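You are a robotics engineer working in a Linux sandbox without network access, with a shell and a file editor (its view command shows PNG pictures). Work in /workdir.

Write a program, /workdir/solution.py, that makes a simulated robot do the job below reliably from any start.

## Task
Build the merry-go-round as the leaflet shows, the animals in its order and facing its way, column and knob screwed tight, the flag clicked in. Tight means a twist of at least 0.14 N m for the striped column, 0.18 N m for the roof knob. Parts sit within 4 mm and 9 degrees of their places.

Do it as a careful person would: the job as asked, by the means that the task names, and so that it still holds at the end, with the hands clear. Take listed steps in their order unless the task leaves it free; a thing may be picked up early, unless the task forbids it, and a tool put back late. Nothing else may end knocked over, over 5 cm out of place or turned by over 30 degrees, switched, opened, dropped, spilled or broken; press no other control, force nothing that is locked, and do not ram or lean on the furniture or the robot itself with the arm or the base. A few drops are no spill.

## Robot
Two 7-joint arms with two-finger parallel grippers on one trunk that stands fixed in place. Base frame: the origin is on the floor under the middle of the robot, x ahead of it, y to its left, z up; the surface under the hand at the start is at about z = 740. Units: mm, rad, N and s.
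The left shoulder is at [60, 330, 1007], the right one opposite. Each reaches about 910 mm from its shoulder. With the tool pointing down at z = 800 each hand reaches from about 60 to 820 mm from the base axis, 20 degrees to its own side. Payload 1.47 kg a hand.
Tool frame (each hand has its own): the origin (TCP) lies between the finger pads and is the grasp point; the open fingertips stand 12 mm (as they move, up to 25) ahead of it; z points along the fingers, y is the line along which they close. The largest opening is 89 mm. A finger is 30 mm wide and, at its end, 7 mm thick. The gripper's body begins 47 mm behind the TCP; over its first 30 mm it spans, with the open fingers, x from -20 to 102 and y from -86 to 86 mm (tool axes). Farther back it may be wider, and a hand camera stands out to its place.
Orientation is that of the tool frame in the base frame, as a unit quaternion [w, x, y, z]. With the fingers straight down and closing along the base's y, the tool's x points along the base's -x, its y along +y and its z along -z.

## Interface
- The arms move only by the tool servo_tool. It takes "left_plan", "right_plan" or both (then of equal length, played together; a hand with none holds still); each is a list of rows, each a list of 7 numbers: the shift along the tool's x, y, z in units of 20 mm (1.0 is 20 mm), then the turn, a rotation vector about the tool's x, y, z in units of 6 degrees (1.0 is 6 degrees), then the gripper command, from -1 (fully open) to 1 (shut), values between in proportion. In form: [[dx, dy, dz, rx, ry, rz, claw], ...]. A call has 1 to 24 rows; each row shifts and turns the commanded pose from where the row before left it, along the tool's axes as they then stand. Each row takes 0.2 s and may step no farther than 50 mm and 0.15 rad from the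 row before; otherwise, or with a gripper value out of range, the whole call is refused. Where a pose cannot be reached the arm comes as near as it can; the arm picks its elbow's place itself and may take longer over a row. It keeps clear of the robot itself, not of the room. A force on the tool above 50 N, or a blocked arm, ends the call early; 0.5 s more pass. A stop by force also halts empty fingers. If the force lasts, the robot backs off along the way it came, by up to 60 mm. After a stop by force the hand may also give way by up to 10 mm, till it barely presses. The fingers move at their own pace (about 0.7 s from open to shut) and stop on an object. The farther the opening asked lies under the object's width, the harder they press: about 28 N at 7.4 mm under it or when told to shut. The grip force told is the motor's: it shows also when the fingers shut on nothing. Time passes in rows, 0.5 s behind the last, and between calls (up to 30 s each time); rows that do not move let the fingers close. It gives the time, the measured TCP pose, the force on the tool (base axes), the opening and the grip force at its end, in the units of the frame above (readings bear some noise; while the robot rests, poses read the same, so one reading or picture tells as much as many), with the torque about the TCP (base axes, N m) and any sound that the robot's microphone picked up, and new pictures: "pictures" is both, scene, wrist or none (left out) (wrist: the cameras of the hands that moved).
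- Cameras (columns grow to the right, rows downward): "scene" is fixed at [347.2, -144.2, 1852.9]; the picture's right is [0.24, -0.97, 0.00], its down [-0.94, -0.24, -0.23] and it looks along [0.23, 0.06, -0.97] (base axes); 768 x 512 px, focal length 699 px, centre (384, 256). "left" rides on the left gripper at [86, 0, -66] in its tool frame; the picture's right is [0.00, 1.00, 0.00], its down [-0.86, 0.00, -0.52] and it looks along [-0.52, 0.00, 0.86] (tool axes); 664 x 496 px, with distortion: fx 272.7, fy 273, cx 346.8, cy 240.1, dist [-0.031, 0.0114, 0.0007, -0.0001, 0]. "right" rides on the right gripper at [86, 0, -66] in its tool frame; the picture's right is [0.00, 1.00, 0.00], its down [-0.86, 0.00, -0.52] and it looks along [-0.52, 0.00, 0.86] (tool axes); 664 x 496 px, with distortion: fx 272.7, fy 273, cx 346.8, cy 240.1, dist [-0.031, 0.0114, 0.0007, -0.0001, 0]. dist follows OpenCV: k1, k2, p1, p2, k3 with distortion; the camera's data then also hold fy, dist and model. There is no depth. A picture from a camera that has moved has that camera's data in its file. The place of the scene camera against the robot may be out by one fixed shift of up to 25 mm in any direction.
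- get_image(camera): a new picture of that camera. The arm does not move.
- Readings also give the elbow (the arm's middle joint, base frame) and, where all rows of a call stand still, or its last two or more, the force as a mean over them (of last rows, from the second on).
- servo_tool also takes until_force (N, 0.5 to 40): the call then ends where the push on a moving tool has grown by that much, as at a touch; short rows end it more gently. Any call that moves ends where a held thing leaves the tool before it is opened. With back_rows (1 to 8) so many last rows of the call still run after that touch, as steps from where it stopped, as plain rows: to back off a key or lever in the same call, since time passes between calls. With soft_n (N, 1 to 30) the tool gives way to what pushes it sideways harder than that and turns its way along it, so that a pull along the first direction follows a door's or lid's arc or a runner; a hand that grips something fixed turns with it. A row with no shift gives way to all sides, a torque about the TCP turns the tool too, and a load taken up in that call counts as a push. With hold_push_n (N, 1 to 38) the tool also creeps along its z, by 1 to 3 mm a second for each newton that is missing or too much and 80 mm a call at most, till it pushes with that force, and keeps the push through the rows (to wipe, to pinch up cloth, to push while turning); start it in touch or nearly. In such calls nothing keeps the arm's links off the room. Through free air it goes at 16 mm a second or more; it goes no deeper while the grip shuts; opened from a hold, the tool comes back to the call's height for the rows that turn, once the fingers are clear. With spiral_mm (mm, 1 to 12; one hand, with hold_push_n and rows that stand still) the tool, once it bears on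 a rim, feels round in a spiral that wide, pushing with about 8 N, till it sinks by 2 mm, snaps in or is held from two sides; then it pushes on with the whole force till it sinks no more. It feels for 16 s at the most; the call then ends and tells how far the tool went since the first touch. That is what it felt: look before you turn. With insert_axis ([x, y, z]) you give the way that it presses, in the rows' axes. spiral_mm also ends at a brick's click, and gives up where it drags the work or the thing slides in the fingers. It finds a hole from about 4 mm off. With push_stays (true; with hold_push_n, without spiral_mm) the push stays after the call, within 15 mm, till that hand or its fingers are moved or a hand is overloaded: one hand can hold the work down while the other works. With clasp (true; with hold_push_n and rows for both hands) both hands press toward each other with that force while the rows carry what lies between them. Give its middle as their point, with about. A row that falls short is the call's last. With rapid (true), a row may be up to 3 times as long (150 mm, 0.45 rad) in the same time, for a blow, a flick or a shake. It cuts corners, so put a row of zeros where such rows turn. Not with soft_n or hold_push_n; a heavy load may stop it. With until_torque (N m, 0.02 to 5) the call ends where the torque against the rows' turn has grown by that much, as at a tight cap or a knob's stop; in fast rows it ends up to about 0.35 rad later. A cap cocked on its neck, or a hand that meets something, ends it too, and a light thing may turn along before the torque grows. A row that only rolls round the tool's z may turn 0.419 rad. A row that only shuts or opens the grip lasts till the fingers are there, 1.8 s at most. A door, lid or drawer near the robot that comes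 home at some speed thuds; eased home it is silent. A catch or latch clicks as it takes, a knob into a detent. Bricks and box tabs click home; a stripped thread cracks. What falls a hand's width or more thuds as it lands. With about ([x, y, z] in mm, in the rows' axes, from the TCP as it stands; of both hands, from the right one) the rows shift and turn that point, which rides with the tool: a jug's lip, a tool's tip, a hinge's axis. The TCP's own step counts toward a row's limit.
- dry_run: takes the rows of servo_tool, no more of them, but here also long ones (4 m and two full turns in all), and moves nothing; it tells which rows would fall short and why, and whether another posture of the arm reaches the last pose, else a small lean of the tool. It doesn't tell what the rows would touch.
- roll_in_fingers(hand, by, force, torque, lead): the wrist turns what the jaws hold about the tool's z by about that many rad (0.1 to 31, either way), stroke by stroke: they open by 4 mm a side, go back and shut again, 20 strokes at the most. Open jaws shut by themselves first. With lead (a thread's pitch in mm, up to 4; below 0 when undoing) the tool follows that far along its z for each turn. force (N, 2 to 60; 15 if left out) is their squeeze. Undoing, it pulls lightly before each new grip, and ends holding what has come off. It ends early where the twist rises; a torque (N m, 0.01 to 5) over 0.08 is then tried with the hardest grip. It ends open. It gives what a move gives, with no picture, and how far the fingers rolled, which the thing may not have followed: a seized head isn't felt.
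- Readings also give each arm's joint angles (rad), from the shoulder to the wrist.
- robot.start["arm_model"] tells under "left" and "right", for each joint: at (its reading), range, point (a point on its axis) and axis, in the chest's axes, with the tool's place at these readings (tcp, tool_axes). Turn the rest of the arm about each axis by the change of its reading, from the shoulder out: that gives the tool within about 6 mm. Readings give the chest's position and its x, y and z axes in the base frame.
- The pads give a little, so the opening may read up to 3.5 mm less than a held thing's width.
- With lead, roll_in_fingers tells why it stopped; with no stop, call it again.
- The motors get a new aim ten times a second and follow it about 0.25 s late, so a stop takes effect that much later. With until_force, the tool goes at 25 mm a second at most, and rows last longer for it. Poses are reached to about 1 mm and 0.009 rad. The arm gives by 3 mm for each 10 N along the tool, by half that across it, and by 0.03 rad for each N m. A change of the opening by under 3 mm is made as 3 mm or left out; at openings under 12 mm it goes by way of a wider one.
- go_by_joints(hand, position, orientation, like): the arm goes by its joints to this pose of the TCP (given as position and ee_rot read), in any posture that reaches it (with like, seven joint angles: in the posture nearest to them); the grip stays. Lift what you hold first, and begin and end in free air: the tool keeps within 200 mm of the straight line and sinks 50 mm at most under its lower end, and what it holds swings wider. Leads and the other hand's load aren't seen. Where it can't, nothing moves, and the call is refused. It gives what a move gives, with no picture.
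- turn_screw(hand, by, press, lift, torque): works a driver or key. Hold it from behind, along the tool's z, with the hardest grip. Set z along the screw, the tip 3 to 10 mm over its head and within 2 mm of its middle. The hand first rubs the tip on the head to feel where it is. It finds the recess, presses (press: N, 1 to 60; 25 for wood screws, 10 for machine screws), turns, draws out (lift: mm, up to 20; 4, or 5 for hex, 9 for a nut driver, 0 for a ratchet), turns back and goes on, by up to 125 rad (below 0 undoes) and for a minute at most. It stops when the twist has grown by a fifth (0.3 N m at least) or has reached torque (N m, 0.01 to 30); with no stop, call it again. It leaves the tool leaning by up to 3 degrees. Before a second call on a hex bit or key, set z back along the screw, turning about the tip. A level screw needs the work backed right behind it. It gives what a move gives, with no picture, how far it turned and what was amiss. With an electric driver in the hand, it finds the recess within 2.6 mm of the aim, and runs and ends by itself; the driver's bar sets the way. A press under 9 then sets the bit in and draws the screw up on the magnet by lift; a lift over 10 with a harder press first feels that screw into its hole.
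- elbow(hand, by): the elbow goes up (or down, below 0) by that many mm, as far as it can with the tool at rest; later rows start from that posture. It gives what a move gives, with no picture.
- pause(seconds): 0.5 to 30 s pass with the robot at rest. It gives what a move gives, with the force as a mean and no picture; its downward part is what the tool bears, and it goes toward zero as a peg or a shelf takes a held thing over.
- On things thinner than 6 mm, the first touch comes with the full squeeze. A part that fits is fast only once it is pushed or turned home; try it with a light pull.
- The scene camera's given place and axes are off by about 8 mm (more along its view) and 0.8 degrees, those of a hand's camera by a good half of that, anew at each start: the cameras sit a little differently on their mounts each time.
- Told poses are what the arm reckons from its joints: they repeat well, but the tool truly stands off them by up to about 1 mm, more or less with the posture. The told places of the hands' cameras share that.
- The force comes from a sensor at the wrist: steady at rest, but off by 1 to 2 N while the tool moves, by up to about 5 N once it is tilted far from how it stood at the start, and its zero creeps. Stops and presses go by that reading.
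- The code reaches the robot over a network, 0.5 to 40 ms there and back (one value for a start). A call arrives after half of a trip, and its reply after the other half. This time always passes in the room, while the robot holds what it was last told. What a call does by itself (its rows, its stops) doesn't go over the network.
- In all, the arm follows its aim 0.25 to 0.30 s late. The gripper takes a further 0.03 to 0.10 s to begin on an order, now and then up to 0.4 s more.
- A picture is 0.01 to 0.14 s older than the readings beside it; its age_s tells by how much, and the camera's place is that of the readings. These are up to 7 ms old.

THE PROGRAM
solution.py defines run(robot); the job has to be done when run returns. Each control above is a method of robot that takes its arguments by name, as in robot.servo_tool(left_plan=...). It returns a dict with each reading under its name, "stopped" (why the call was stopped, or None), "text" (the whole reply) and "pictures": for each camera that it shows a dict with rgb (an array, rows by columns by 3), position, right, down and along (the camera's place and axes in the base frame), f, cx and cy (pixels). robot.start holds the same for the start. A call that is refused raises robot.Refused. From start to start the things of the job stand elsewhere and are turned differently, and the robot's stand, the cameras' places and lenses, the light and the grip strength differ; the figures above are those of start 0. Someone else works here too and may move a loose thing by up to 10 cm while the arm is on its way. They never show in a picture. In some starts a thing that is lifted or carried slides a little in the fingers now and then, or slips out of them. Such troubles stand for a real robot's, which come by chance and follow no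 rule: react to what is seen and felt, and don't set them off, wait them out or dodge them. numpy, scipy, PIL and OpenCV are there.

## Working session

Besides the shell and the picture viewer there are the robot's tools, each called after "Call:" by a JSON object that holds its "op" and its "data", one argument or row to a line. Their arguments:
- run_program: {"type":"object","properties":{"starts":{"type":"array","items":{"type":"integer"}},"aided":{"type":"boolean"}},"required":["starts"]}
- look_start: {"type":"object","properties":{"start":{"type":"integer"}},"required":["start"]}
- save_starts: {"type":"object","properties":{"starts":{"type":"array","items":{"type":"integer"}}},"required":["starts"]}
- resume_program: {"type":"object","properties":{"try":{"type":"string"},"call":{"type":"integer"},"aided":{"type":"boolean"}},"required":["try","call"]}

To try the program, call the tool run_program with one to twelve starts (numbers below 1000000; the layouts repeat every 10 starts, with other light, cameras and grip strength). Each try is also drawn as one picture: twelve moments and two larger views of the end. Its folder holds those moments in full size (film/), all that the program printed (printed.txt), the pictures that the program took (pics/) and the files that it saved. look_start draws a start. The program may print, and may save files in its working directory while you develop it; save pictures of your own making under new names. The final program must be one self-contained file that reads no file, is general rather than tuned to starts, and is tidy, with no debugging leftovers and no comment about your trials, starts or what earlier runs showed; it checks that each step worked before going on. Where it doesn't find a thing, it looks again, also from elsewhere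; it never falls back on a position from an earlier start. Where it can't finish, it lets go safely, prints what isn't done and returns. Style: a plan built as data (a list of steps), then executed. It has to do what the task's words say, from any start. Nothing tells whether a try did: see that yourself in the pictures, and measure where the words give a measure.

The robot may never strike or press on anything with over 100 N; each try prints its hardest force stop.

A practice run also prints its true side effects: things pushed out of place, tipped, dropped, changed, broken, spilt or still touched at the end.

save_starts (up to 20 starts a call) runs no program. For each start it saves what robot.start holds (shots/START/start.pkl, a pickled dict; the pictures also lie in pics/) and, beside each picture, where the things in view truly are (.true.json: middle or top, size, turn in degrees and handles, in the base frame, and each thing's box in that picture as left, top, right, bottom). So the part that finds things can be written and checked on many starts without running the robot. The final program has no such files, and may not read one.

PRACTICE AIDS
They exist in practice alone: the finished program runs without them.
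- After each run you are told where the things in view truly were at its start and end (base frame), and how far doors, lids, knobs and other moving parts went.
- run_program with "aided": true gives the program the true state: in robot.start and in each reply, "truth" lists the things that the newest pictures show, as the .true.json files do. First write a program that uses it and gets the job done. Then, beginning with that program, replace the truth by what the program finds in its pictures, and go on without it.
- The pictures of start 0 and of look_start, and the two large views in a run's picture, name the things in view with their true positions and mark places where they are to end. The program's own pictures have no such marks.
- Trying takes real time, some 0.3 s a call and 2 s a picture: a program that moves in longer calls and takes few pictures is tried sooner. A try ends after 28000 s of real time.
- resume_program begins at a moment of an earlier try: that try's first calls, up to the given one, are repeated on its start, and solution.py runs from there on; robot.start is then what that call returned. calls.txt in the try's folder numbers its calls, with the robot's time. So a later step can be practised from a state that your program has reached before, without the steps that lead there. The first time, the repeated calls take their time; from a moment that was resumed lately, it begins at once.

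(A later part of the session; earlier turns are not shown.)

```bash
cd /workdir && cat dev/30_gripper.py dev/40_arm.py dev/45_parts.py
```

```text
# ---------------------------------------------------------------------------------------------------- the gripper

FULL_GAP = 88.9


def fingertip(gap):
    """How far the fingertips stand ahead of the TCP: they swing on links of 55 mm."""
    return math.sqrt(55.0 ** 2 - (gap / 2 - 8.9) ** 2) - 30.2


def hand_boxes(gap):
    """Boxes (lowest and highest corner, tool frame) round the hand; the first two are the finger pads."""
    y, tip = gap / 2, fingertip(gap)
    finger = [(15.5, y, y + 7, tip - 40, tip), (9, y + 4, y + 13, tip - 40, tip - 5),
              (14, y, y + 17, tip - 58, tip - 37), (12, y + 10, y + 34, tip - 68, tip - 46),
              (8, 20, 52 + 0.39 * gap, -100, tip - 56), (14, min(y + 3, 14), y + 10, -70, tip - 56)]
    boxes = [((-x, min(s * y0, s * y1), z0), (x, max(s * y0, s * y1), z1))
             for x, y0, y1, z0, z1 in finger for s in (1, -1)]
    return np.array(boxes + [((-21, -47, -80), (28, 47, -47)), ((-34, -54, -160), (38, 54, -74)),
                             ((-58, -22, -130), (-30, 22, -84)), ((68, -16, -96), (104, 16, -54)),
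                             ((30, -8, -160), (100, 8, -84)), ((-48, -48, -300), (48, 48, -150))], float)


def lowest(T, gap):
    """The height of the lowest corner of each of the hand's boxes."""
    boxes = hand_boxes(gap)
    return T[2, 3] + np.minimum(boxes[:, 0] * T[2, :3], boxes[:, 1] * T[2, :3]).sum(1)


def box_corners(box):
    return np.array(list(itertools.product(*box.T)))


def box_distances(boxes, points):
    """Distance of each point from each box, below 0 inside."""
    outside = np.abs(points[:, None] - boxes.mean(1)) - (boxes[:, 1] - boxes[:, 0]) / 2
    return np.linalg.norm(np.maximum(outside, 0), axis=2) + np.minimum(outside.max(2), 0)


# ---------------------------------------------------------------------------------------------------- the arms

class Trouble(Exception):
    """A step did not work out; it may be tried again."""


class Dropped(Trouble):
    """A part has left the fingers."""


class Moved(Trouble):
    """A thing is no longer where it was."""


def hand_rotation(facing, tilt=0.0, toward=0.0):
    """The hand pointing down with its camera on the side `facing`, then tilted to point along the heading `toward`."""
    return rot(np.cross(level(toward), Z) * tilt) @ np.c_[level(facing), np.cross(level(facing), Z), -Z]


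class Kinematics:
    """One arm's geometry, used to tell which poses it takes with ease and to sweep it from one to the next."""

    LOW = np.array([-2.9, -1.7, -1.5, 0.68, -2.2, -1.5, -2.85])
    HIGH = np.array([2.9, 1.7, 1.5, 2.9, 2.2, 2.7, 2.85])

    def __init__(self, start, side):
        model, chest = start['arm_model'][side], pose(start['chest position'], np.transpose(start['chest axes']))
        self.at = np.array(model['at'])
        self.points, self.axes = apply(chest, model['point']), unit(np.array(model['axis']) @ chest[:3, :3].T)
        self.tool = chest @ pose(model['tcp'], Rotation.from_matrix(np.transpose(model['tool_axes'])).as_matrix())
        self.shoulder = self.points[0]

    def forward(self, q):
        """Tool poses, and the joints' places and axes, for rows of joint angles."""
        T, points, axes = np.tile(np.eye(4), (len(q), 1, 1)), [], []
        for k in range(7):
            axes.append(T[:, :3, :3] @ self.axes[k])
            points.append(T[:, :3, :3] @ self.points[k] + T[:, :3, 3])
            T[:, :3, :3] = T[:, :3, :3] @ Rotation.from_rotvec(np.outer(q[:, k] - self.at[k], self.axes[k])).as_matrix()
            T[:, :3, 3] = points[-1] - T[:, :3, :3] @ self.points[k]
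        return T @ self.tool, np.stack(points, 1), np.stack(axes, 1)

    def solve(self, poses):
        """Joint angles with the elbow up for each pose, and the strain they mean (inf where it is out of reach)."""
        poses = np.array(poses)
        wrist = poses[:, :3, 3] - 247 * poses[:, :3, 2] - self.shoulder
        q = np.tile([0, 0.2, 0, 1.4, 0, 0.8, 0], (len(poses), 1))
        q[:, 0] = np.arctan2(wrist[:, 1], wrist[:, 0]) * np.sign(self.axes[0, 2])
        pull = 1e-4 * np.array([0, 0, 3, 0, 1, 0, 0])
        for damping in np.geomspace(0.1, 2e-4, 22):
            T, points, axes = self.forward(q)
            turn = Rotation.from_matrix(poses[:, :3, :3] @ T[:, :3, :3].transpose(0, 2, 1)).as_rotvec()
            error = np.c_[(poses[:, :3, 3] - T[:, :3, 3]) / 200, turn]
            J = np.concatenate([np.cross(axes, T[:, None, :3, 3] - points) / 200, axes], 2)
            step = np.linalg.solve(J @ J.transpose(0, 2, 1) + np.diag(pull + damping),
                                   J @ error[..., None] - (pull * q)[..., None])[..., 0]
            q += step / np.maximum(1, np.abs(step).max(1, keepdims=True) / 0.6)
            q[:, :6], q[:, 6] = np.clip(q[:, :6], self.LOW[:6], self.HIGH[:6]), wrap(q[:, 6])
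        strain = ((q[:, 6] / 2.6) ** 4 + (q[:, 4] / 1.6) ** 4 + q[:, 2] ** 2 + ((q[:, 3] - 1.8) / 1.1) ** 6
                  + (np.maximum(-q[:, 5] - 0.9, 0) / 0.6) ** 2)
        reached = (np.linalg.norm(error, axis=1) < 0.004) & (np.abs(q[:, 6]) < self.HIGH[6])
        return q, np.where(reached, strain, np.inf)

    def sweep(self, A, B, qa, qb):
        """Poses from A to B along which the joints turn evenly."""
        shares = np.linspace(0, 1, 3 + int(np.abs(qb - qa).max() / 0.11))
        poses = self.forward(qa + np.outer(shares, qb - qa))[0]
        first, last = inv(poses[0]) @ A, inv(poses[-1]) @ B
        return [T @ blend(first, last, share) for T, share in zip(poses[1:], shares[1:])]


def line(A, B, step=40.0):
    """Poses in a straight line from A (left out) to B."""
    count = max(1, math.ceil(norm(B[:3, 3] - A[:3, 3]) / step), math.ceil(norm(rotvec(inv(A) @ B)) / 0.14))
    return [blend(A, B, (k + 1) / count) for k in range(count)]


class Arm:
    """One arm with its hand: the latest readings, and the calls that move it."""

    def __init__(self, robot, side):
        self.robot, self.side, self.reply = robot, side, robot.start
        self.outward = 1 if side == 'left' else -1
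        self.joints = Kinematics(robot.start, side)
        self.home = pose((380, 400 * self.outward, 1100), hand_rotation(-self.outward, rad(55), -self.outward))
        self.aim = self.tool                # the commanded pose, from which rows count
        self.opening = self.gap             # the commanded gap
        self.mount = np.eye(4)              # how the camera sits off its told place
        self.gain = None                    # the camera's colour balance
        self.load = self.grip = None        # the part in the hand, how it was taken ...
        self.hold = self.taken_from = None  # ... its pose in the tool frame, and the one it had on the table
        self.sounds = []                    # what has been heard since it was taken

    def read(self, name):
        return np.array(self.reply[f'{self.side}_{name}'], float)

    @property
    def tool(self):
        return pose(self.read('position'), Rotation.from_quat(np.roll(self.read('ee_rot'), -1)).as_matrix())

    @property
    def gap(self):
        return float(self.read('finger_gap'))

    def rows(self, poses):
        claw = float(np.clip(1 - 2 * self.opening / FULL_GAP, -1, 1))
        steps = [inv(A) @ B for A, B in zip([self.aim] + poses, poses)]
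        return [[*(step[:3, 3] / 20).tolist(), *(rotvec(step) / rad(6)).tolist(), claw] for step in steps]

    def can_follow(self, poses):
        poses = poses[::-math.ceil(len(poses) / 24)][::-1]
        try:
            return 'fall short' not in self.robot.dry_run(**{f'{self.side}_plan': self.rows(poses)})['text']
        except self.robot.Refused:
            return False

    def note(self, reply):
        self.reply = reply
        self.aim = self.tool
        self.sounds += re.findall(r'heard: (.*)', reply['text'])
        if self.load:
            self.load.pose = self.tool @ self.hold
            if self.gap < self.grip.width - 4.5:
                part, self.load = self.load, None
                part.lose()
                raise Dropped(f'the {part.name} slipped out of the fingers')

    def servo(self, poses, **options):
        self.note(self.robot.servo_tool(**{f'{self.side}_plan': self.rows(poses)}, **options))
        short = 'out of reach' in self.reply['text']
        if not (short or self.reply['stopped'] or 'hold_push_n' in options):
            self.aim = poses[-1]
        return not self.reply['stopped'] and not (short and apart(self.tool, poses[-1])[0] > 8)

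    def follow(self, poses, **options):
        """Goes through the poses, gently with a load; tells whether it got to the last."""
        poses = [T for A, B in zip([self.aim] + poses, poses) for T in line(A, B, 20 if self.load else 48)]
        return all(self.servo(poses[k:k + 24], **options) for k in range(0, len(poses), 24))

    def go(self, poses, **options):
        """Goes through poses in free air."""
        if not self.follow(poses + poses[-1:], **options):
            raise Trouble(f'the {self.side} hand was stopped on its way')

    def correct(self, goal):
        """Makes up for what the tool is off a pose that it has just been sent to."""
        self.servo([goal @ inv(self.tool) @ self.aim] * 2)

    def relax(self):
        """Takes the strain off an arm that has given way to what it pushes on."""
        if apart(self.aim, self.tool)[0] > 2.5:
            self.follow([self.tool] * 2)

    def shift(self, offset, step=40.0, **options):
        return self.follow(line(self.aim, shifted(self.aim, offset), step), **options)

    def set_gap(self, gap):
        self.opening = gap
        self.servo([self.aim])

    def do(self, control, **arguments):
        """One of the robot's own routines for this hand."""
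        try:
            self.note(getattr(self.robot, control)(hand=self.side, **arguments))
        except self.robot.Refused as refusal:
            raise Trouble(f'the {self.side} arm cannot do that: {refusal}') from None
        return self.reply['text']

    def raise_elbow(self):
        """The elbow tends to sink as the tool travels, which would in the end leave the arm in a cramped posture."""
        for _ in range(2):
            off = norm(self.read('elbow') - self.joints.forward(self.joints.solve([self.aim])[0])[1][0, 3])
            if off > 45:
                self.do('elbow', by=min(2 * off, 250))

    def swing(self, goal):
        """Goes by the joints, into the easiest posture for the goal."""
        self.do('go_by_joints', position=goal[:3, 3].tolist(), like=self.joints.solve([goal])[0][0].tolist(),
                orientation=np.roll(Rotation.from_matrix(goal[:3, :3]).as_quat(), 1).tolist())

    def look(self):
        return View(self, self.robot.get_image(camera=self.side)['pictures'][self.side])


# ---------------------------------------------------------------------------------------------------- parts

ROUND, SQUARE, ONE_WAY = 0.0, math.pi / 2, 2 * math.pi


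@dataclass(eq=False)
class Grip:
    """A way to take a part, in the part's own frame."""
    name: tuple
    tool: np.ndarray            # the hand's pose once the fingers have shut
    pick: np.ndarray            # its pose before: shutting may swivel the part square to the pads
    point: np.ndarray           # the middle between the pads
    width: float
    opening: float
    spare: float                # how much higher the part may be taken
    cost: float
    final: bool                 # good for fitting the part, not only for moving it

    def over_table(self, T):
        """This grip on a part at the pose T, raised till the fingers clear the table; None if too little is left."""
        short = max(0.0, TABLE_Z + 1.4 - min(lowest(T @ self.tool, self.width).min(), lowest(T @ self.pick, self.width).min(),
                                             lowest(T @ self.pick, self.opening).min()))
        lift = T[2, :3] * short
        return None if short > self.spare else replace(self, tool=shifted(self.tool, lift), pick=shifted(self.pick, lift),
                                                       cost=self.cost + short / max(self.spare, 1))


def grips(point, width, bite, turns, tilts, best=0, spare=0, skews=((0, 0),), corner=False, final=range(-180, 180)):
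    """Grips across a point that lies `bite` behind the fingertips, or at their lower corner; angles are in degrees.

    The camera's side is turned about the part's z by each of the turns, and the hand is tilted that way by each of the
    tilts.  Skews (yaw, roll) are what the hand may be out of square by as it shuts.
    """
    found, point = [], np.array(point, float)
    for turn, tilt, (yaw, roll) in itertools.product(turns, tilts, skews):
        R = hand_rotation(rad(turn), rad(tilt), rad(turn))
        aside, lean = (-11 * np.sign(tilt), rad(abs(tilt))) if corner else (0, 0)
        tool = pose(point - R @ (aside, 0, fingertip(width) - (bite - 4.5 * math.sin(lean)) / math.cos(lean)), R)
        pick = turned(tool, Z * rad(yaw) + level(rad(turn)) * rad(roll), point)
        skew = abs(yaw) + abs(roll)
        found.append(Grip((width, turn, tilt, yaw, roll), tool, pick, point, width, width + 14 + 0.6 * skew, spare,
                          min(((tilt - best) / 25) ** 2, 3) + skew / 15, tilt in final))
    return found


@dataclass
class Kind:
    colours: tuple              # the first one marks it out
    period: float               # the turn about its z after which it looks the same
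    rests: list                 # its own directions that point up as it is laid out ...
    falls: list = ()            # ... and those that may after a fall
    grips: list = ()
    lift: float = 0.0           # how high it stands over the table as it is laid out
    core: float = 0.0           # the radius of its shaft, which is not of its colours


ALL_ROUND, FOUR_SIDES = range(0, 360, 20), range(0, 360, 90)


def edge_stances(outline):
    """The directions that point up when a flat figure stands on its edge in any other way than on its feet."""
    moments, hull = cv2.moments(np.float32(outline)), cv2.convexHull(np.float32(outline))[:, 0]
    centre = np.array([moments['m10'], moments['m01']]) / moments['m00']
    feet = [a + unit(b - a) * ((centre - a) @ unit(b - a)) for a, b in zip(hull, np.roll(hull, 1, 0))
            if 4 < (centre - a) @ unit(b - a) < norm(b - a) - 4]
    return [unit((x, 0, z)) for x, z in centre - feet if abs(x) > 1]


def animal_kind(name, colour):
    """An animal is fitted with the fingers on its flanks, and turned over with them on its chest and tail."""
    skews = list(itertools.product((0, 22, -22), (0, 14, -14)))
    body = [x for x, z in OUTLINES[name] if z < 39]
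    middle, length = (min(body) + max(body)) / 2, round(np.ptp(body))
    return Kind((colour,), ONE_WAY, [Z], [Y, -Y, *edge_stances(OUTLINES[name])],
                grips((0, 0, 30), 20, 7, (0, 180), (-25, 0, 18, 36), 36, 3, skews)
                + grips((0, 0, 30), 20, 7, (0, 180), (-50, 50, -90, 90, -125, 125), 50, 3, final=())
                + [replace(grip, opening=FULL_GAP) for height, bite, tilts, spare in
                   ((15.5, 0, (57,), 0.6), (22, 6, (90, -90), 0), (22, 1, (-123, 147), 5))
                   for grip in grips((middle, 0, height), length, bite, (90, 270), tilts, spare=spare, final=())])


def upright_grips(height, width, bite, tilts=(0, 12, 24, -14), **options):
    return grips((0, 0, height), width, bite, ALL_ROUND, tilts, spare=1, corner=True, **options)


KINDS = {
    'base': Kind(('blue',), ROUND, [Z], core=9.5),
    'bearing ring': Kind(('white',), ROUND, [Z], [], upright_grips(5, 48, 3.2)),
    'platform': Kind(('yellow',), SQUARE, [Z], [], upright_grips(26, 42, 7.5)),
    'column': Kind(('teal', 'white', 'green'), ROUND, [X], [Z],
                   grips((0, 0, 60), 32, 8, range(0, 360, 10), (60, 75, 90, 105, 120, -60, -90, -120), 84, 5), core=4.2),
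    'pole': Kind(('yellow',), SQUARE, [Z], [unit((1, 0, -0.05))],
                 grips((0, 0, 99), 10, 12, FOUR_SIDES, (-25, -12, 0, 12, 25, 40, 55, 70, 90), -5)
                 + grips((0, 0, 96), 10, 3, FOUR_SIDES, (60, 75, 91), spare=7.5), lift=8),
    'pony': animal_kind('pony', 'white'),
    'elephant': animal_kind('elephant', 'blue'),
    'rabbit': animal_kind('rabbit', 'pink'),
    'lion': animal_kind('lion', 'orange'),
    'roof': Kind(('red', 'white'), ROUND, [Z], [], upright_grips(41, 36, 7)),
    'crown ring': Kind(('green',), ROUND, [Z], [], upright_grips(5, 42, 3.2)),
    'knob': Kind(('yellow',), ROUND, [Z], [X, unit((1e-3, 0, -1))],
                 upright_grips(12, 29, 8, (0, 15, 30, -15), final=(0,))
                 + grips((0, 0, 17.5), 29, 4, (180,), (57,), final=()) + grips((0, 0, 10.5), 29, 0, (0,), (-33,), final=())
                 + grips((0, 0, 10), 29, 6, (0, 180), (90, -90), final=())
                 + grips((0, 0, 9), 29, 2, (180,), (147,), spare=2, final=())
                 + grips((0, 0, 9), 29, 2, (0,), (-123,), spare=2, final=())),
    'flag': Kind(('purple',), ONE_WAY, [unit((-0.21, 1, 0)), unit((-0.21, -1, 0))], [],
                 grips((0, 0, 27), 16, 5, (66, 78, 90, 270, 282, 294), (78, 90, 102), 90, 3)
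                 + grips((0, 0, 27), 16, 5, (90, 102, 114, 246, 258, 270), (-78, -90, -102), -90, 3, final=()), core=3.2),
    'holder': Kind(('wood',), math.pi, [Z]),
    'leaflet': Kind(('white',), ONE_WAY, [Z]),
}


class Part:
    """A thing on the table: what it is, and where it was last seen."""

    def __init__(self, name, shape=None):
        self.name, self.shape, self.kind = name, shape or SHAPES[name], KINDS[name]
        self.plain = np.hypot(*self.shape.points[:, :2].T) < self.kind.core
        coloured = self.shape.points[~self.plain]
        self.heart, self.extents = (coloured.min(0) + coloured.max(0)) / 2, np.sort(np.ptp(coloured, axis=0))
        self.broad = self.shape.radius > 90     # in a hand, it blocks the view of that hand's camera
        self.pose = None
        self.lost_at = None     # the spot of the table over which it was lost; till it is examined, it may lie any way
        self.built = False      # it is in its place in the toy
        self.slot = None        # for a pole or an animal, the platform's hole that it took; they count anticlockwise
        self.turns = 0.0        # how often it has been turned on its thread

    @property
    def middle(self):
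        return apply(self.pose, self.heart)

    @property
    def racked(self):
        return self.kind.lift > 0 and self.pose[2, 2] > 0.98

    @property
    def stances(self):
        return [self.resting(up) for up in (*self.kind.rests, *(() if self.lost_at is None else self.kind.falls))]

    def lose(self):
        self.lost_at = np.r_[self.middle[:2], TABLE_Z]
        self.pose, self.built, self.slot, self.turns = None, False, None, 0.0

    def resting(self, up):
        """A pose in which it rests on the table with its own direction `up` pointing up."""
        R = rot(turn_between(up, Z))
        return pose((0, 0, TABLE_Z - (self.shape.corners @ R[2]).min() + (self.kind.lift if up[2] > 0.99 else 0)), R)

    def ups(self):
        """Directions of its own, spread over all that make a difference to how it looks when they point up."""
        if self.kind.period == ONE_WAY:
            return [level(2.4 * k) * math.sqrt(1 - z * z) + Z * z for k, z in enumerate(np.linspace(-0.98, 0.98, 50))]
        return [X * math.sin(angle) + Z * math.cos(angle) for angle in np.linspace(0.01, 3.13, 13)]

    def moved(self, T, point, yaw=0.0):
        """The pose T, turned about the vertical and slid along the table till the part's middle is over the point."""
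        heart = apply(T, self.heart)
        return shifted(turned(T, Z * yaw, heart), np.r_[point[:2] - heart[:2], 0])

    def yaws(self, T):
        """The turns about the vertical by which it would look different from what it does at the pose T."""
        period = self.kind.period if abs(T[2, 2]) > 0.98 else ONE_WAY
        count = {ROUND: 1, SQUARE: 13}.get(period, 24)
        return wrap(np.arange(count) * period / count, period or 1)

    def clutches(self):
        """Rough grips on it, whichever way it lies; they are good enough to shift it a little."""
        found, bottom = [], apply(self.pose, self.shape.corners)[:, 2].min()
        for turn, height in itertools.product(ALL_ROUND, sorted({bottom, max(bottom, self.middle[2] - 6)})):
            frame = inv(self.pose) @ pose(np.r_[self.middle[:2], height], rot(Z * rad(turn)))
            x, y, _ = apply(inv(frame), self.shape.cloud).T
            low, high = y[np.abs(x) < 25].min(), y[np.abs(x) < 25].max()
            if high - low < FULL_GAP - 14:
                found += [replace(grip, name=(turn, *grip.name), tool=frame @ grip.tool, pick=frame @ grip.pick,
                                  cost=grip.cost + (height > bottom))
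                          for grip in grips((0, (low + high) / 2, 0), round(high - low), 0, (0,), (0, 25, 42, 55),
                                            spare=20, corner=True, final=())]
        return found
```

```bash
cd /workdir && cat dev/65_space.py dev/70_table.py dev/75_choose.py
```

```text
# ---------------------------------------------------------------------------------------------------- keeping clear

AMPLE = 30.0                # more room than this makes no difference
TIGHT = 4.5                 # less room than this will not do; the fingertips, best known, count 4 mm more than they have
ALLOWANCE = np.where(np.arange(len(hand_boxes(0))) < 4, 4.0, 0.0)
FLOORS = (885, 950, 1010, 1070, 840)        # heights at which a hand may cross the table, the best first
LOW_CARRY = 835                             # a load is carried this low where there is room, since it may slip


def crowding(room):
    """The cost of having only so much room."""
    return math.inf if room < TIGHT else 8 / room - 8 / AMPLE


class Space:
    """The things that a hand, its arm and its load have to keep clear of."""

    def __init__(self, clouds):
        self.points = np.vstack(clouds)
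        self.tree = cKDTree(self.points)

    def hand_room(self, T, gap):
        if (lowest(T, gap) + ALLOWANCE).min() < TABLE_Z + TIGHT + 0.5:
            return 0.0
        boxes, points = hand_boxes(gap), apply(inv(T), self.points)
        points = points[((points > boxes[:, 0].min(0) - AMPLE) & (points < boxes[:, 1].max(0) + AMPLE)).all(1)]
        return min(AMPLE, (box_distances(boxes, points) + ALLOWANCE).min(initial=AMPLE))

    def part_room(self, part, T):
        return min(AMPLE, self.tree.query(apply(T, part.shape.cloud), distance_upper_bound=AMPLE)[0].min())

    def arm_room(self, arm, q):
        """For the forearm and the wrist, taken as a chain of balls."""
        elbow, wrist, flange = arm.joints.forward(np.array(q))[1][:, [3, 5, 6]].transpose(1, 0, 2)
        balls = np.vstack([wrist + share * (end - wrist) for end in (elbow, flange) for share in (0, 0.25, 0.5, 0.75)])
        return min(AMPLE, self.tree.query(balls, distance_upper_bound=100)[0].min() - 60, balls[:, 2].min() - TABLE_Z - 60)

    def room(self, arm, poses, q=None):
        """The least room that the arm, as it is now and with what it holds, has at these poses."""
        rooms = [self.arm_room(arm, arm.joints.solve(poses)[0] if q is None else q)]
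        for T in poses:
            rooms += [self.hand_room(T, gap) for gap in {round(arm.gap), round(arm.gap if arm.load else arm.opening)}]
            if arm.load:
                rooms += [self.part_room(arm.load, T @ arm.hold) + 4, underside(arm, T) - TABLE_Z + 4]
        return min(rooms)


def underside(arm, T):
    """The height of the lowest point of the hand and its load."""
    load = apply(T @ arm.hold, arm.load.shape.corners)[:, 2].min() if arm.load else math.inf
    return min(lowest(T, arm.gap).min(), load)


def ways_up(arm, T, floor, space):
    """Poses with the hand and its load above the floor that have a free straight way to the pose T."""
    need, inward = min(15, space.room(arm, [T]) - 1.5), heading(arm.joints.shoulder - T[:3, 3])
    vias = [shifted(T, Z * max(0, floor - underside(arm, T)) + pull * level(inward + rad(side)))
            for pull, side in ((0, 0), (60, 0), (-60, 0), (130, 0), (80, 55), (80, -55), (-130, 0), (220, 0))]
    for via, strain in zip(vias, arm.joints.solve(vias)[1]):
        if strain < 6 and space.room(arm, line(T, via, 15)) > need:
            yield via


def crossings(arm, A, B):
    """Ways from A to B, with their postures. The joints turn evenly; but a load goes straight and rises late if it can."""
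    roll, (qa, qb) = arm.read('joint angles')[6], arm.joints.solve([A, B])[0]
    qa[6] = roll + wrap(qa[6] - roll)
    sweep = arm.joints.sweep(A, B, qa, qb)
    shares, q = np.linspace(0, 1, len(sweep) + 1)[1:], np.linspace(qa, qb, len(sweep) + 1)[1:]
    for lateness in (4, 2, 1) if arm.load else ():
        way = [pose(A[:3, 3] + (B - A)[:3, 3] * (share, share, share ** lateness), T[:3, :3])
               for T, share in zip(sweep, shares)]
        postures, strains = arm.joints.solve(way)
        if strains.max() < 6 and np.abs(postures - q).max() < 0.6:
            yield way, postures
    yield sweep, q


def routes(arm, goal, space):
    """Ways to the goal with room to spare, as lists of legs: straight if it is near, else up and across, then down."""
    start = arm.aim
    distance, angle = apart(start, goal)
    need = min(15, space.room(arm, [start, goal]) - 1.5)
    if distance < 200 and angle < 0.5 and space.room(arm, line(start, goal, 12)) > need:
        yield [line(start, goal)]
    A = B = None
    for low, high in [(LOW_CARRY, floor) for floor in FLOORS[:3]] * bool(arm.load) + list(zip(FLOORS, FLOORS)):
        A, B = next(ways_up(arm, start, low, space), A), next(ways_up(arm, goal, high, space), B)
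        for across, q in () if A is None or B is None else crossings(arm, A, B):
            if (min(underside(arm, T) for T in across) > min(865, low - 10)
                    and space.room(arm, across, q) > min(20, space.room(arm, [A, B]) - 1.5)):
                yield [line(start, A) + [A] + across] + [line(B, goal)] * (apart(B, goal)[0] > 1)


# ---------------------------------------------------------------------------------------------------- the table

NUDGE = 150.0               # how far from where it was a part is looked for first


class Table:
    """What is known of the things on the table, kept up to date from pictures."""

    def __init__(self, names):
        self.parts = [Part(name) for name in names]

    def __getitem__(self, name):
        return next(part for part in self.parts if part.name == name)

    def all(self, name, built):
        return [part for part in self.parts if part.name == name and part.built == built]

    @property
    def toy(self):
        return [part for part in self.parts if part.built]

    @property
    def riders(self):
        """The parts that turn with the platform."""
        return [part for part in self.toy if part.name == 'platform' or part.slot is not None]

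    @property
    def missing(self):
        return [part for part in self.parts if part.pose is None]

    def clouds(self, *without):
        return [apply(part.pose, part.shape.cloud) for part in self.parts if part.pose is not None and part not in without]

    def carry(self, parts, change):
        for part in parts:
            part.pose = change @ part.pose

    def spin(self, angle):
        self.carry(self.riders, turned(np.eye(4), Z * angle, self['platform'].pose[:3, 3]))

    def discover(self, views):
        """Looks in the pictures for the parts whose places are not known."""
        for name in dict.fromkeys(part.name for part in self.missing if part.name not in ('leaflet', 'holder')):
            wanted = [part for part in self.missing if part.name == name]
            for part, T in zip(wanted, find(views, wanted[0], wanted[0].stances, self.parts, len(wanted))):
                part.pose = T
        poles, holder = self.all('pole', built=False), self['holder']
        if holder.pose is None and sum(pole.pose is not None for pole in poles) == 4:
            holder.pose = find_holder(views, holder, poles, self.parts)[0]
            for pole in poles:
                pole.pose = pose(pole.pose[:3, 3], holder.pose[:3, :3])

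    def relocate(self, view, part):
        """Measures a loose part anew, at its old place or near it; tells whether the picture shows it."""
        best = settle([view], part, part.pose, self.parts, 3, True)
        if best[1] < (SEEN if part.name == 'pole' else 0.78):
            rivals = [locate([view], part, part.pose, self.parts, 9, True)]
            rivals += [search([view], part, T, self.parts, present=True) for T in find([view], part, [part.pose], self.parts, 3, True)]
            best = max([best] + [(T, score - 0.05) for T, score in rivals if apart(T, part.pose)[0] < NUDGE],
                       key=lambda result: result[1])
        part.pose = best[0] if best[1] > SEEN - 0.04 else part.pose
        return best[1] > SEEN - 0.04

    def review(self, view, *but):
        """Follows up the loose parts that are no longer where the picture should show them."""
        for part in self.parts:
            if part.pose is None or part.built or part in but or part.name in ('leaflet', 'holder'):
                continue
            plain_sight = view.scale(part.middle) > 0.55 and Edges(view, part, part.pose, self.parts).share > 0.8
            if plain_sight and search([view], part, part.pose, self.parts, 4, present=True)[1] < SEEN - 0.1:
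                self.relocate(view, part)

    def track_toy(self, view, ignore=0.0):
        """Measures where the toy stands and how its platform is turned; shifts of less than `ignore` are left out."""
        broad = [part for part in self.toy if part.name in ('base', 'platform', 'roof')]
        anchor = broad[-1] if broad[-1].name != 'roof' or view.eye[2, 3] > broad[-1].pose[2, 3] + 40 else broad[-2]
        poles = self.all('pole', built=True) * (anchor.name == 'platform')
        model = Part('platform', platform_shape(tuple(pole.slot for pole in poles))) if poles else anchor
        others = [part for part in self.parts if part is not anchor and part not in poles]
        T, score = settle([view], model, anchor.pose, others, 4, True)
        if score < 0.86:
            rivals = [locate([view], model, anchor.pose, others, 10, True)]
            if score < 0.7:
                rivals += [search([view], model, T, others, present=True) for T in
                           find([view], model, [anchor.pose], [part for part in others if not part.built], 1, True)]
            T, score = max([(T, score + 0.03)] + rivals, key=lambda result: result[1])
        if score > SEEN and apart(anchor.pose, T)[0] > ignore:
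            self.move_toy(anchor, T)
            if 0 < len(poles) < 4:
                self.move_toy(anchor, refine([view], anchor, on_table(anchor.pose), self.parts, (2, 1.5)))
        return score > SEEN

    def move_toy(self, anchor, T):
        self.carry(self.toy, pose(np.r_[T[:2, 3] - anchor.pose[:2, 3], 0]))
        if anchor.name == 'platform':
            self.spin(wrap(heading(T[:, 0]) - heading(anchor.pose[:, 0]), SQUARE))

    def track_upright(self, view, part):
        """Measures how a pole leans, or else the toy's place by this part; tells how well the picture bears that out."""
        lean, play = 0.002, 1.5
        if part.name == 'pole':
            lean, play, part.pose = 0.025, 0.3, self['platform'].pose @ hole(part.slot) @ pose(Z * POLE_FOOT)
        guess = Guess(part.pose, part.pose @ pose(Z * 8), (play, play, 0.4, lean, lean, 0.015))
        T = refine([view], part, guess, self.parts, (5, 3.5, 2.5, 1.5))
        score = search([view], part, T, self.parts, present=True)[1]
        if score > SEEN and part.name == 'pole':
            part.pose = T
        elif score > SEEN and part.slot is None and Edges(view, part, T, self.parts).share > 0.6:
            self.carry(self.toy, pose(np.r_[(apply(T, part.heart) - part.middle)[:2], 0]))
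        return score

    def track_load(self, view):
        """Measures how the part sits in the hand; tells how far it has slid.

        A slide straight down is readily believed; any other takes a clear gain in the picture, a swivel a clearer one.
        """
        arm, part = view.arm, view.arm.load
        frame, believed = view.tool @ pose(apply(arm.hold, arm.grip.point)), view.tool @ arm.hold

        def fit(T, slide=0.5, swivel=0.004):
            return refine([view], part, Guess(T, frame, (slide, 0.3, slide, 0.004, swivel, 0.01)), ())

        part.pose, thin = fit(believed), 0.2 * (part.name == 'pole')
        sunk = fit(max((shifted(believed, -Z * depth) for depth in (3, 4.5, 6, 7.5, 9, 11)),
                       key=lambda T: advantage(view, part, T, part.pose, 1)))
        tries = {angle: search([view], part, turned(believed, view.tool[:3, 1] * rad(angle), frame[:3, 3]), (), 8,
                               view.tool[:3, [0, 2]].T, True) for angle in range(-20, 21, 4)}
        slid, swivelled = fit(tries[0][0], 4), fit(max(tries.values(), key=lambda result: result[1])[0], 4, 0.08)
        for rival, pixels, margin in ((sunk, 1, 0.1), (slid, 2, 0.15 + thin), (swivelled, 2, 0.35 + thin)):
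            if advantage(view, part, rival, part.pose, pixels) > margin:
                part.pose = rival
        arm.hold = inv(view.tool) @ part.pose
        return apart(believed, part.pose)


# ---------------------------------------------------------------------------------------------------- choosing a grip

HOVER = 85.0                # how far back from its grip the hand stops to look
RELEASE = 8.0               # by how much the fingers open to let go
CLEAR = 24.0                # how high over its entry a part is lined up


@dataclass
class Site:
    """Where a part is to be put: its pose in the frame of the part that takes it, or on the table if there is none."""
    host: Part
    seat: np.ndarray
    travel: float = 0.0
    slot: int = None

    @property
    def pose(self):
        return self.seat if self.host is None else self.host.pose @ self.seat

    def height(self, part):
        return part.pose[2, 3] - self.pose[2, 3]


@dataclass
class Choice:
    cost: float = math.inf
    arm: Arm = None
    part: Part = None
    grip: Grip = None
    site: Site = None
    spin: int = 0               # the degrees by which the platform has to be turned first


class Ways:
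    """Short straight moves of an open hand, each from a first to a last pose, and what they cost an arm."""

    def __init__(self, arm, space, moves):
        self.arm, self.space, self.moves = arm, space, moves
        poses = [T for first, last, _ in moves for T in (first, last, backed(last, 45))] or [arm.home] * 3
        q, strain = arm.joints.solve(poses)
        self.q, self.costs = q[1::3], {}
        self.strains = strain.reshape(-1, 3).max(1) + np.where(np.abs(q[::3] - self.q)[:, 6] > 2, np.inf, 0)

    def cost(self, k):
        if k not in self.costs:
            first, last, gap = self.moves[k]
            poses = [last, backed(last, 20), backed(last, 45), *(blend(last, first, share) for share in (0.3, 0.6, 1))]
            room = self.space.arm_room(self.arm, self.q[k:k + 1])
            for T in poses:
                room = min(room, self.space.hand_room(T, gap)) if room >= TIGHT else room
            self.costs[k] = self.strains[k] + crowding(room)
        return self.costs[k]


def grips_on(parts, final, ways=None):
    """The pairs of a part and a grip that the table leaves room for."""
    takes = [(part, grip.over_table(part.pose)) for part in parts for grip in ways or part.kind.grips
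             if grip.final or not final]
    return [(part, grip) for part, grip in takes if grip]


def choose(arms, space, takes, sites, failures):
    """The arm, the part, the grip and the site that go together with the least strain and the most room."""
    best = Choice()
    for arm in arms:
        picks = Ways(arm, space, [(backed(part.pose @ grip.pick, HOVER), part.pose @ grip.pick, grip.opening)
                                  for part, grip in takes])
        usable = list(dict.fromkeys(grip for k, (_, grip) in enumerate(takes) if picks.strains[k] < math.inf))
        places = Ways(arm, space, [(shifted(site.pose @ grip.tool, Z * (site.travel + CLEAR)), site.pose @ grip.tool,
                                    grip.width + RELEASE) for grip in usable for site in sites])
        options = []
        for k, (part, grip) in enumerate(takes):
            if picks.strains[k] < math.inf:
                extra = grip.cost + 3 * failures.count((arm, grip.name)) + max(0, -arm.outward * part.middle[1] - 60) / 100
                first = usable.index(grip) * len(sites)
                options += [(extra, k, first + n, site) for n, site in enumerate(sites)]
        for extra, k, n, site in sorted(options, key=lambda o: o[0] + picks.strains[o[1]] + places.strains[o[2]]):
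            if extra + picks.strains[k] + places.strains[n] >= best.cost - 0.1:
                break
            if extra + picks.cost(k) < best.cost and extra + picks.cost(k) + places.cost(n) < best.cost:
                best = Choice(extra + picks.cost(k) + places.cost(n), arm, *takes[k], site)
    return best
```

```bash
cd /workdir && cat dev/trace.py; cat tmp/w.py tmp/h.py; grep -n -E '== |!!' runs/036_start67/log.txt | cut -c1-200
```

```text
# ---- development trace (not part of the final program)
import pickle, time, traceback
np.set_printoptions(suppress=True, linewidth=200, precision=1)
DEV = dict(depth=0, n=0, truth={}, t0=time.process_time(), pics=0)
TRUE_NAMES = {'merry-go-round base': 'base', 'round platform': 'platform', 'square pole': 'pole', 'striped roof': 'roof', 'striped column': 'column', 'roof knob': 'knob', 'peg flag': 'flag'}
def log(*a):
    with open('log.txt', 'a') as f: print(f"{DEV['n']:4d}" + ' ' * DEV['depth'], *a, file=f)
def extra(l): return ' | '.join(x.split('; the commanded pose')[0][:170] for x in l['text'].split('\n') if not x.startswith(('left_', 'right_', 'chest', 'time', 'pictures', 'truth')) and 'joints allow' not in x)
def brief(v):
    if isinstance(v, Arm): return v.side[0].upper()
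    if isinstance(v, Part): return v.name
    if isinstance(v, Step): return v.part
    if isinstance(v, Grip): return str(v.name)
    if isinstance(v, Site): return f"site({v.host and v.host.name},{v.slot})"
    if isinstance(v, Choice): return f'{v.cost:.1f} {brief(v.arm)} {brief(v.grip)} {brief(v.site)} spin {v.spin}'
    if isinstance(v, View): return 'v%d' % v.number
    if isinstance(v, np.ndarray) and v.shape == (4, 4): return f'{v[:3, 3].round().astype(int)}z{(v[:3, 2] * 10).round().astype(int)}x{(v[:3, 0] * 10).round().astype(int)}'
    if isinstance(v, float): return f'{v:.2f}'
    if isinstance(v, tuple) and len(v) < 4: return '(' + ','.join(map(brief, v)) + ')'
    if isinstance(v, list): return f'[{len(v)}]'
    return str(v)[:60]
def off(part):
    ts = [t for t in DEV['truth'].get(part.name, [])]
    if part.pose is None or not ts: return ''
    c = apply(part.pose, part.shape.corners); mid = apply(part.pose, part.shape.middle)
    t = min(ts, key=lambda t: norm(np.array(t['centre']) - mid))
    return f"{part.name} off {mid - t['centre']} yaw {np.degrees(wrap(heading(part.pose[:, 0]) - rad(t['yaw']), part.kind.period or 1e-9)):.0f} tilt {t['tilt']}/{np.degrees(math.acos(min(1, part.pose[2, 2]))):.1f}"
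def traced(cls, name, after=None, quiet=False):
    f = getattr(cls, name)
    def g(self, *a, **k):
        if not quiet: log(name, *map(brief, a))
        DEV['depth'] += 1
        try:
            r = f(self, *a, **k)
        except Trouble as e:
            if not hasattr(e, 'told'): e.told = 1; log('!!', type(e).__name__, e)
            raise
        finally:
            DEV['depth'] -= 1
        if quiet: log(name, *map(brief, a), '->', brief(r), after(self, *a) if after else '')
        return r
    setattr(cls, name, g)
for _n in 'calibrate_camera inspect pick line_up enter lower turn_tight make_handy relay spin straddle recover confirm seek look_round haul set_down'.split():
    if hasattr(Builder, _n): traced(Builder, _n)
traced(Builder, 'sink', lambda s, a, site, b: f'h {site.height(a.load):.1f} F {a.read("contact_force")}', True); traced(Builder, "arrange", quiet=True); traced(Builder, 'lookout', quiet=True); traced(Builder, 'starts_thread', lambda s, a: f'{a.tool[:3, 3]} F {a.read("contact_force")}', True); traced(Builder, 'push_home', quiet=True)
traced(Table, 'relocate', lambda s, v, p: off(p), True); traced(Table, 'track_upright', lambda s, v, p: off(p), True)
traced(Table, 'track_load', lambda s, v: off(v.arm.load), True); traced(Table, 'track_toy', lambda s, v: off(s['platform'] if s['platform'].built else s['base']), True)
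traced(Table, 'discover', lambda s, *a: ([(p.name, [(t['centre'], t['tilt']) for t in DEV['truth'].get(p.name, [])][:4 if p.lost_at is not None else 0]) for p in s.missing], [(off(p), p.middle.round()) for p in s.parts if p.lost_at is not None and p.pose is not None]), True)
_travel = Builder.travel
def travel(self, arm, goal):
    try: _travel(self, arm, goal)
    except Trouble as e: log('travel failed', brief(arm), brief(arm.aim), brief(goal), arm.read('joint angles'), e); raise
Builder.travel = travel
_look = Arm.look
def look(self):
    v = _look(self); v.number = DEV['n']; DEV['pics'] += 1
    if self.load and DEV['truth'].get(self.load.name):
        t = min(DEV['truth'][self.load.name], key=lambda t: norm(np.array(t['centre']) - self.load.middle)); c = apply(inv(self.tool), t['centre'])
        if DEV.get('held') is not self.taken_from: DEV['held'], DEV['c'] = self.taken_from, apply(self.hold, self.load.shape.middle)
        if norm(c - DEV['c']) > 2.2: log('?? SLID', self.load.name, c - DEV['c'], 'down is', -self.tool[2, :3], 'tilt', t['tilt'])
        DEV['c'] = c
    pickle.dump(dict(DEV['picture'][self.side], tool=self.tool, gap=self.gap, side=self.side, truth=DEV['raw'], mount=self.mount, gain=self.gain, load=self.load and (self.load.name, self.hold, vars(self.grip)), parts=[(p.name, p.pose, p.built, p.slot) for p in DEV['builder'].table.parts]), open(f'v{v.number}.pkl', 'wb'))
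    return v
Arm.look = look
class Spy:
    def __init__(s, robot): s.robot = robot; s.start = robot.start; s.Refused = robot.Refused
    def __getattr__(s, name):
        def call(**k):
            DEV['n'] += 1; r = getattr(s.robot, name)(**k)
            if name == 'get_image':
                DEV['picture'], DEV['raw'] = r['pictures'], r.get('truth'); DEV['truth'] = {}
                for t in r.get('truth') or []: DEV['truth'].setdefault(TRUE_NAMES.get(t['name'], t['name'].replace('wooden ', '')), []).append(t)
            elif name == 'elbow': log('elbow', k['hand'][0], round(k['by']), np.array(r[k['hand'] + '_joint angles']))
            elif name == 'dry_run':
                if 'fall short' in r['text']: log('dry', r['text'][:200].replace('\n', ' '))
            else:
                side = k.get('hand') or ('left' if 'left_plan' in k else 'right'); e = extra(r).replace('the force on the tool changed by as much as was asked', 'touch')
                if e or name != 'servo_tool' or 'hold_push_n' in k or DEV.get('e'): log(name[:5], side[0], np.array(r[side + '_position']), 'F', np.array(r[side + '_contact_force']), 'gap', r[side + '_finger_gap'], e)
                DEV['e'] = 'touch' in e
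            DEV['time'] = r.get('time', DEV.get('time'))
            if (DEV['time'] or 0) > DEV.get('until', 600): log('!! time cap'); print('time cap'); raise SystemExit
            return r
        return call
_carry_out = Builder.carry_out
def carry_out(self, step):
    number = [k for k, s in enumerate(PLAN) if s is step][0]
    if number < DEV.get('skip', 0): return True
    state = dict(step=number, parts=[(p.pose, p.built, p.slot) for p in self.table.parts], arms=[(a.mount, a.gain, a.opening) for a in self.arms], n=DEV['n'], time=DEV.get('time'))
    pickle.dump(state, open(f'state{number}.pkl', 'wb'))
    log(f"== step {number} {step.part} t={DEV.get('time')} cpu={time.process_time() - DEV['t0']:.0f} pics={DEV['pics']}")
    if number >= STOP: raise SystemExit
    DEV['until'] = (DEV.get('time') or 1e5) + 750
    return _carry_out(self, step) or (log('!! step failed') or step.part in RIDERS)
Builder.carry_out = carry_out
_survey = Builder.survey
def survey(self):
    DEV['builder'] = self
    if RESUME:
        state = pickle.loads(RESUME); DEV['skip'], DEV['n'] = state['step'], state['n']; DEV['time'] = state.get('time')
        for p, v in zip(self.table.parts, state['parts']): p.pose, p.built, p.slot = v
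        for a, v in zip(self.arms, state['arms']): a.mount, a.gain, a.opening = v
        return
    _survey(self)
    for a in self.arms: log('mount', a.mount[:3, 3], np.degrees(rotvec(a.mount)))
Builder.survey = survey
_run = run
def run(robot):
    try: _run(Spy(robot))
    except SystemExit: pass
    except Exception: log(traceback.format_exc()); print(traceback.format_exc()[-300:])
    log(f"== end t={DEV.get('time')} cpu={time.process_time() - DEV['t0']:.0f} pics={DEV['pics']}")
BASES = np.array([[809, -43, 553, -39, 723, 103], [838, 8, 611, -50, 758, 199], [834, 25, 590, -29, 745, 234], [819, -178, 588, -65, 735, 150], [841, -28, 555, -31, 733, 243], [830, 53, 590, -30, 749, 188], [828, -31, 517, -12, 743, 121], [812, -62, 623, -166, 731, 110], [806, -100, 579, -52, 748, 249], [841, 151, 530, 76, 764, 305]])
_servo = Arm.servo
def servo(arm, poses, **options):
    if arm.load and DROP and not options:
        base = DEV['builder'].table['base'].pose[:3, 3]
        todo = DEV.setdefault('drops', DROP.get('L%d' % np.linalg.norm(BASES - np.ravel([DEV['builder'].table[n].pose[:2, 3] for n in ('leaflet', 'base', 'holder')]), axis=1).argmin(), '').split(','))
        rng = np.random.default_rng(int(arm.taken_from[0, 3] * 100))
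        far = rng.uniform(0.15, 0.6) * min(400, norm((arm.taken_from[:3, 3] - base)[:2]))
        ks = [k for k, T in enumerate(poses) if norm((apply(T @ arm.hold, arm.load.heart) - apply(arm.taken_from, arm.load.heart))[:2]) > far]
        if arm.load.name in todo and ks:
            todo.remove(arm.load.name); _servo(arm, poses[:ks[0] + 1]); log('?? practice drop', arm.load.name, arm.load.middle)
            tilt = arm.aim[:3, 1] * rng.uniform(-0.25, 0.25) * (0.4 if arm.load.broad else 1)
            _servo(arm, line(arm.aim, turned(arm.aim, tilt, arm.load.middle)))
            arm.opening = arm.gap + 12; _servo(arm, [arm.aim]); arm.opening = 0; _servo(arm, [arm.aim])
            if arm.load: raise Trouble('practice drop failed')
    return _servo(arm, poses, **options)
Arm.servo = servo
# w.py RUN n1 n2 ... : overlay believed parts (before that picture was used) on saved views
import os; os.environ['UPTO']='89'
exec(open('/workdir/tmp/d.py').read())
def restore(f):
    p=pickle.load(open(f,'rb')); a=FakeArm(p['side']); a.mount=p['mount']; a.gain=p['gain']; v=load(f,{p['side']:a})
    tab=Table([q[0] for q in p['parts']])
    for part,q in zip(tab.parts,p['parts']): part.pose,part.built,part.slot=q[1:]
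    if p['load']:
        a.hold=p['load'][1]; a.grip=Grip(**p['load'][2]); a.load=min([q for q in tab.parts if q.name==p['load'][0] and q.pose is not None],key=lambda q:norm(q.pose[:3,3]-(v.tool@a.hold)[:3,3]))
    return v,tab
def draw(v,tab,k=1.0,box=(0,0,664,400)):
    im=np.clip(v.rgb[...,::-1],0,255).astype(np.uint8)[box[1]:box[3],box[0]:box[2]]; im=cv2.resize(im,None,fx=k,fy=k,interpolation=cv2.INTER_CUBIC)
    for p in tab.parts:
        if p.pose is not None and apply(inv(v.eye),p.middle)[2]>20:
            for u in ((Edges(v,p,p.pose,tab.parts).pixels-box[:2]+.5)*k-.5).round().astype(int): cv2.circle(im,tuple(u.tolist()),0,(255,255,0),-1)
    cv2.putText(im,v.name,(3,12),0,0.45,(0,255,255)); return im
if __name__=='__main__':
    d=glob.glob(f'/workdir/runs/{sys.argv[1]}*')[0]; ims=[]
    for a in sys.argv[2:]:
        n,*o=a.split(':'); v,tab=restore(f'{d}/v{n}.pkl')
        if o: b=tuple(map(int,o[0].split(','))); ims.append(draw(v,tab,min(664/(b[2]-b[0]),400/(b[3]-b[1])),b))
        else: ims.append(draw(v,tab))
    tile(ims,min(2,len(ims)))
exec(open('/workdir/tmp/w.py').read().rsplit("if __name__",1)[0])
def V(run,n): return restore(glob.glob(f'/workdir/runs/{run}*/v{n}.pkl')[0])
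def true(v,name,near=None):
    ts=[tpose(t) for t in v.truth if tname(t)==name]
    return min(ts,key=lambda T:norm(T[:3,3]-near[:3,3])) if near is not None else ts[0]
17:  84 == step 0 bearing ring t=131.5 cpu=25 pics=20
38: 112 == step 1 platform t=191.9 cpu=31 pics=26
59: 141 == step 2 column t=231.5 cpu=34 pics=33
97: 189 == step 3 pole t=410.8 cpu=37 pics=42
118: 220 == step 4 pole t=454.7 cpu=40 pics=48
138: 252 == step 5 pole t=506.6 cpu=43 pics=54
157: 279 == step 6 pole t=544.8 cpu=45 pics=60
343: 586 == step 7 pony t=901.1 cpu=53 pics=69
354: 603  !! Dropped the pony slipped out of the fingers
423: 718 == step 8 elephant t=1157.1 cpu=114 pics=93
466: 796 == step 9 rabbit t=1283.3 cpu=123 pics=105
496: 847 == step 10 lion t=1373.4 cpu=130 pics=114
527: 901 == step 11 roof t=1469.2 cpu=138 pics=123
549: 935 == step 12 crown ring t=1524.1 cpu=141 pics=130
568: 962 == step 13 knob t=1560.0 cpu=143 pics=136
599: 996 == step 14 flag t=1757.5 cpu=146 pics=142
610:1017  !! Dropped the flag slipped out of the fingers
656:1098 == end t=1951.7 cpu=175 pics=160
```

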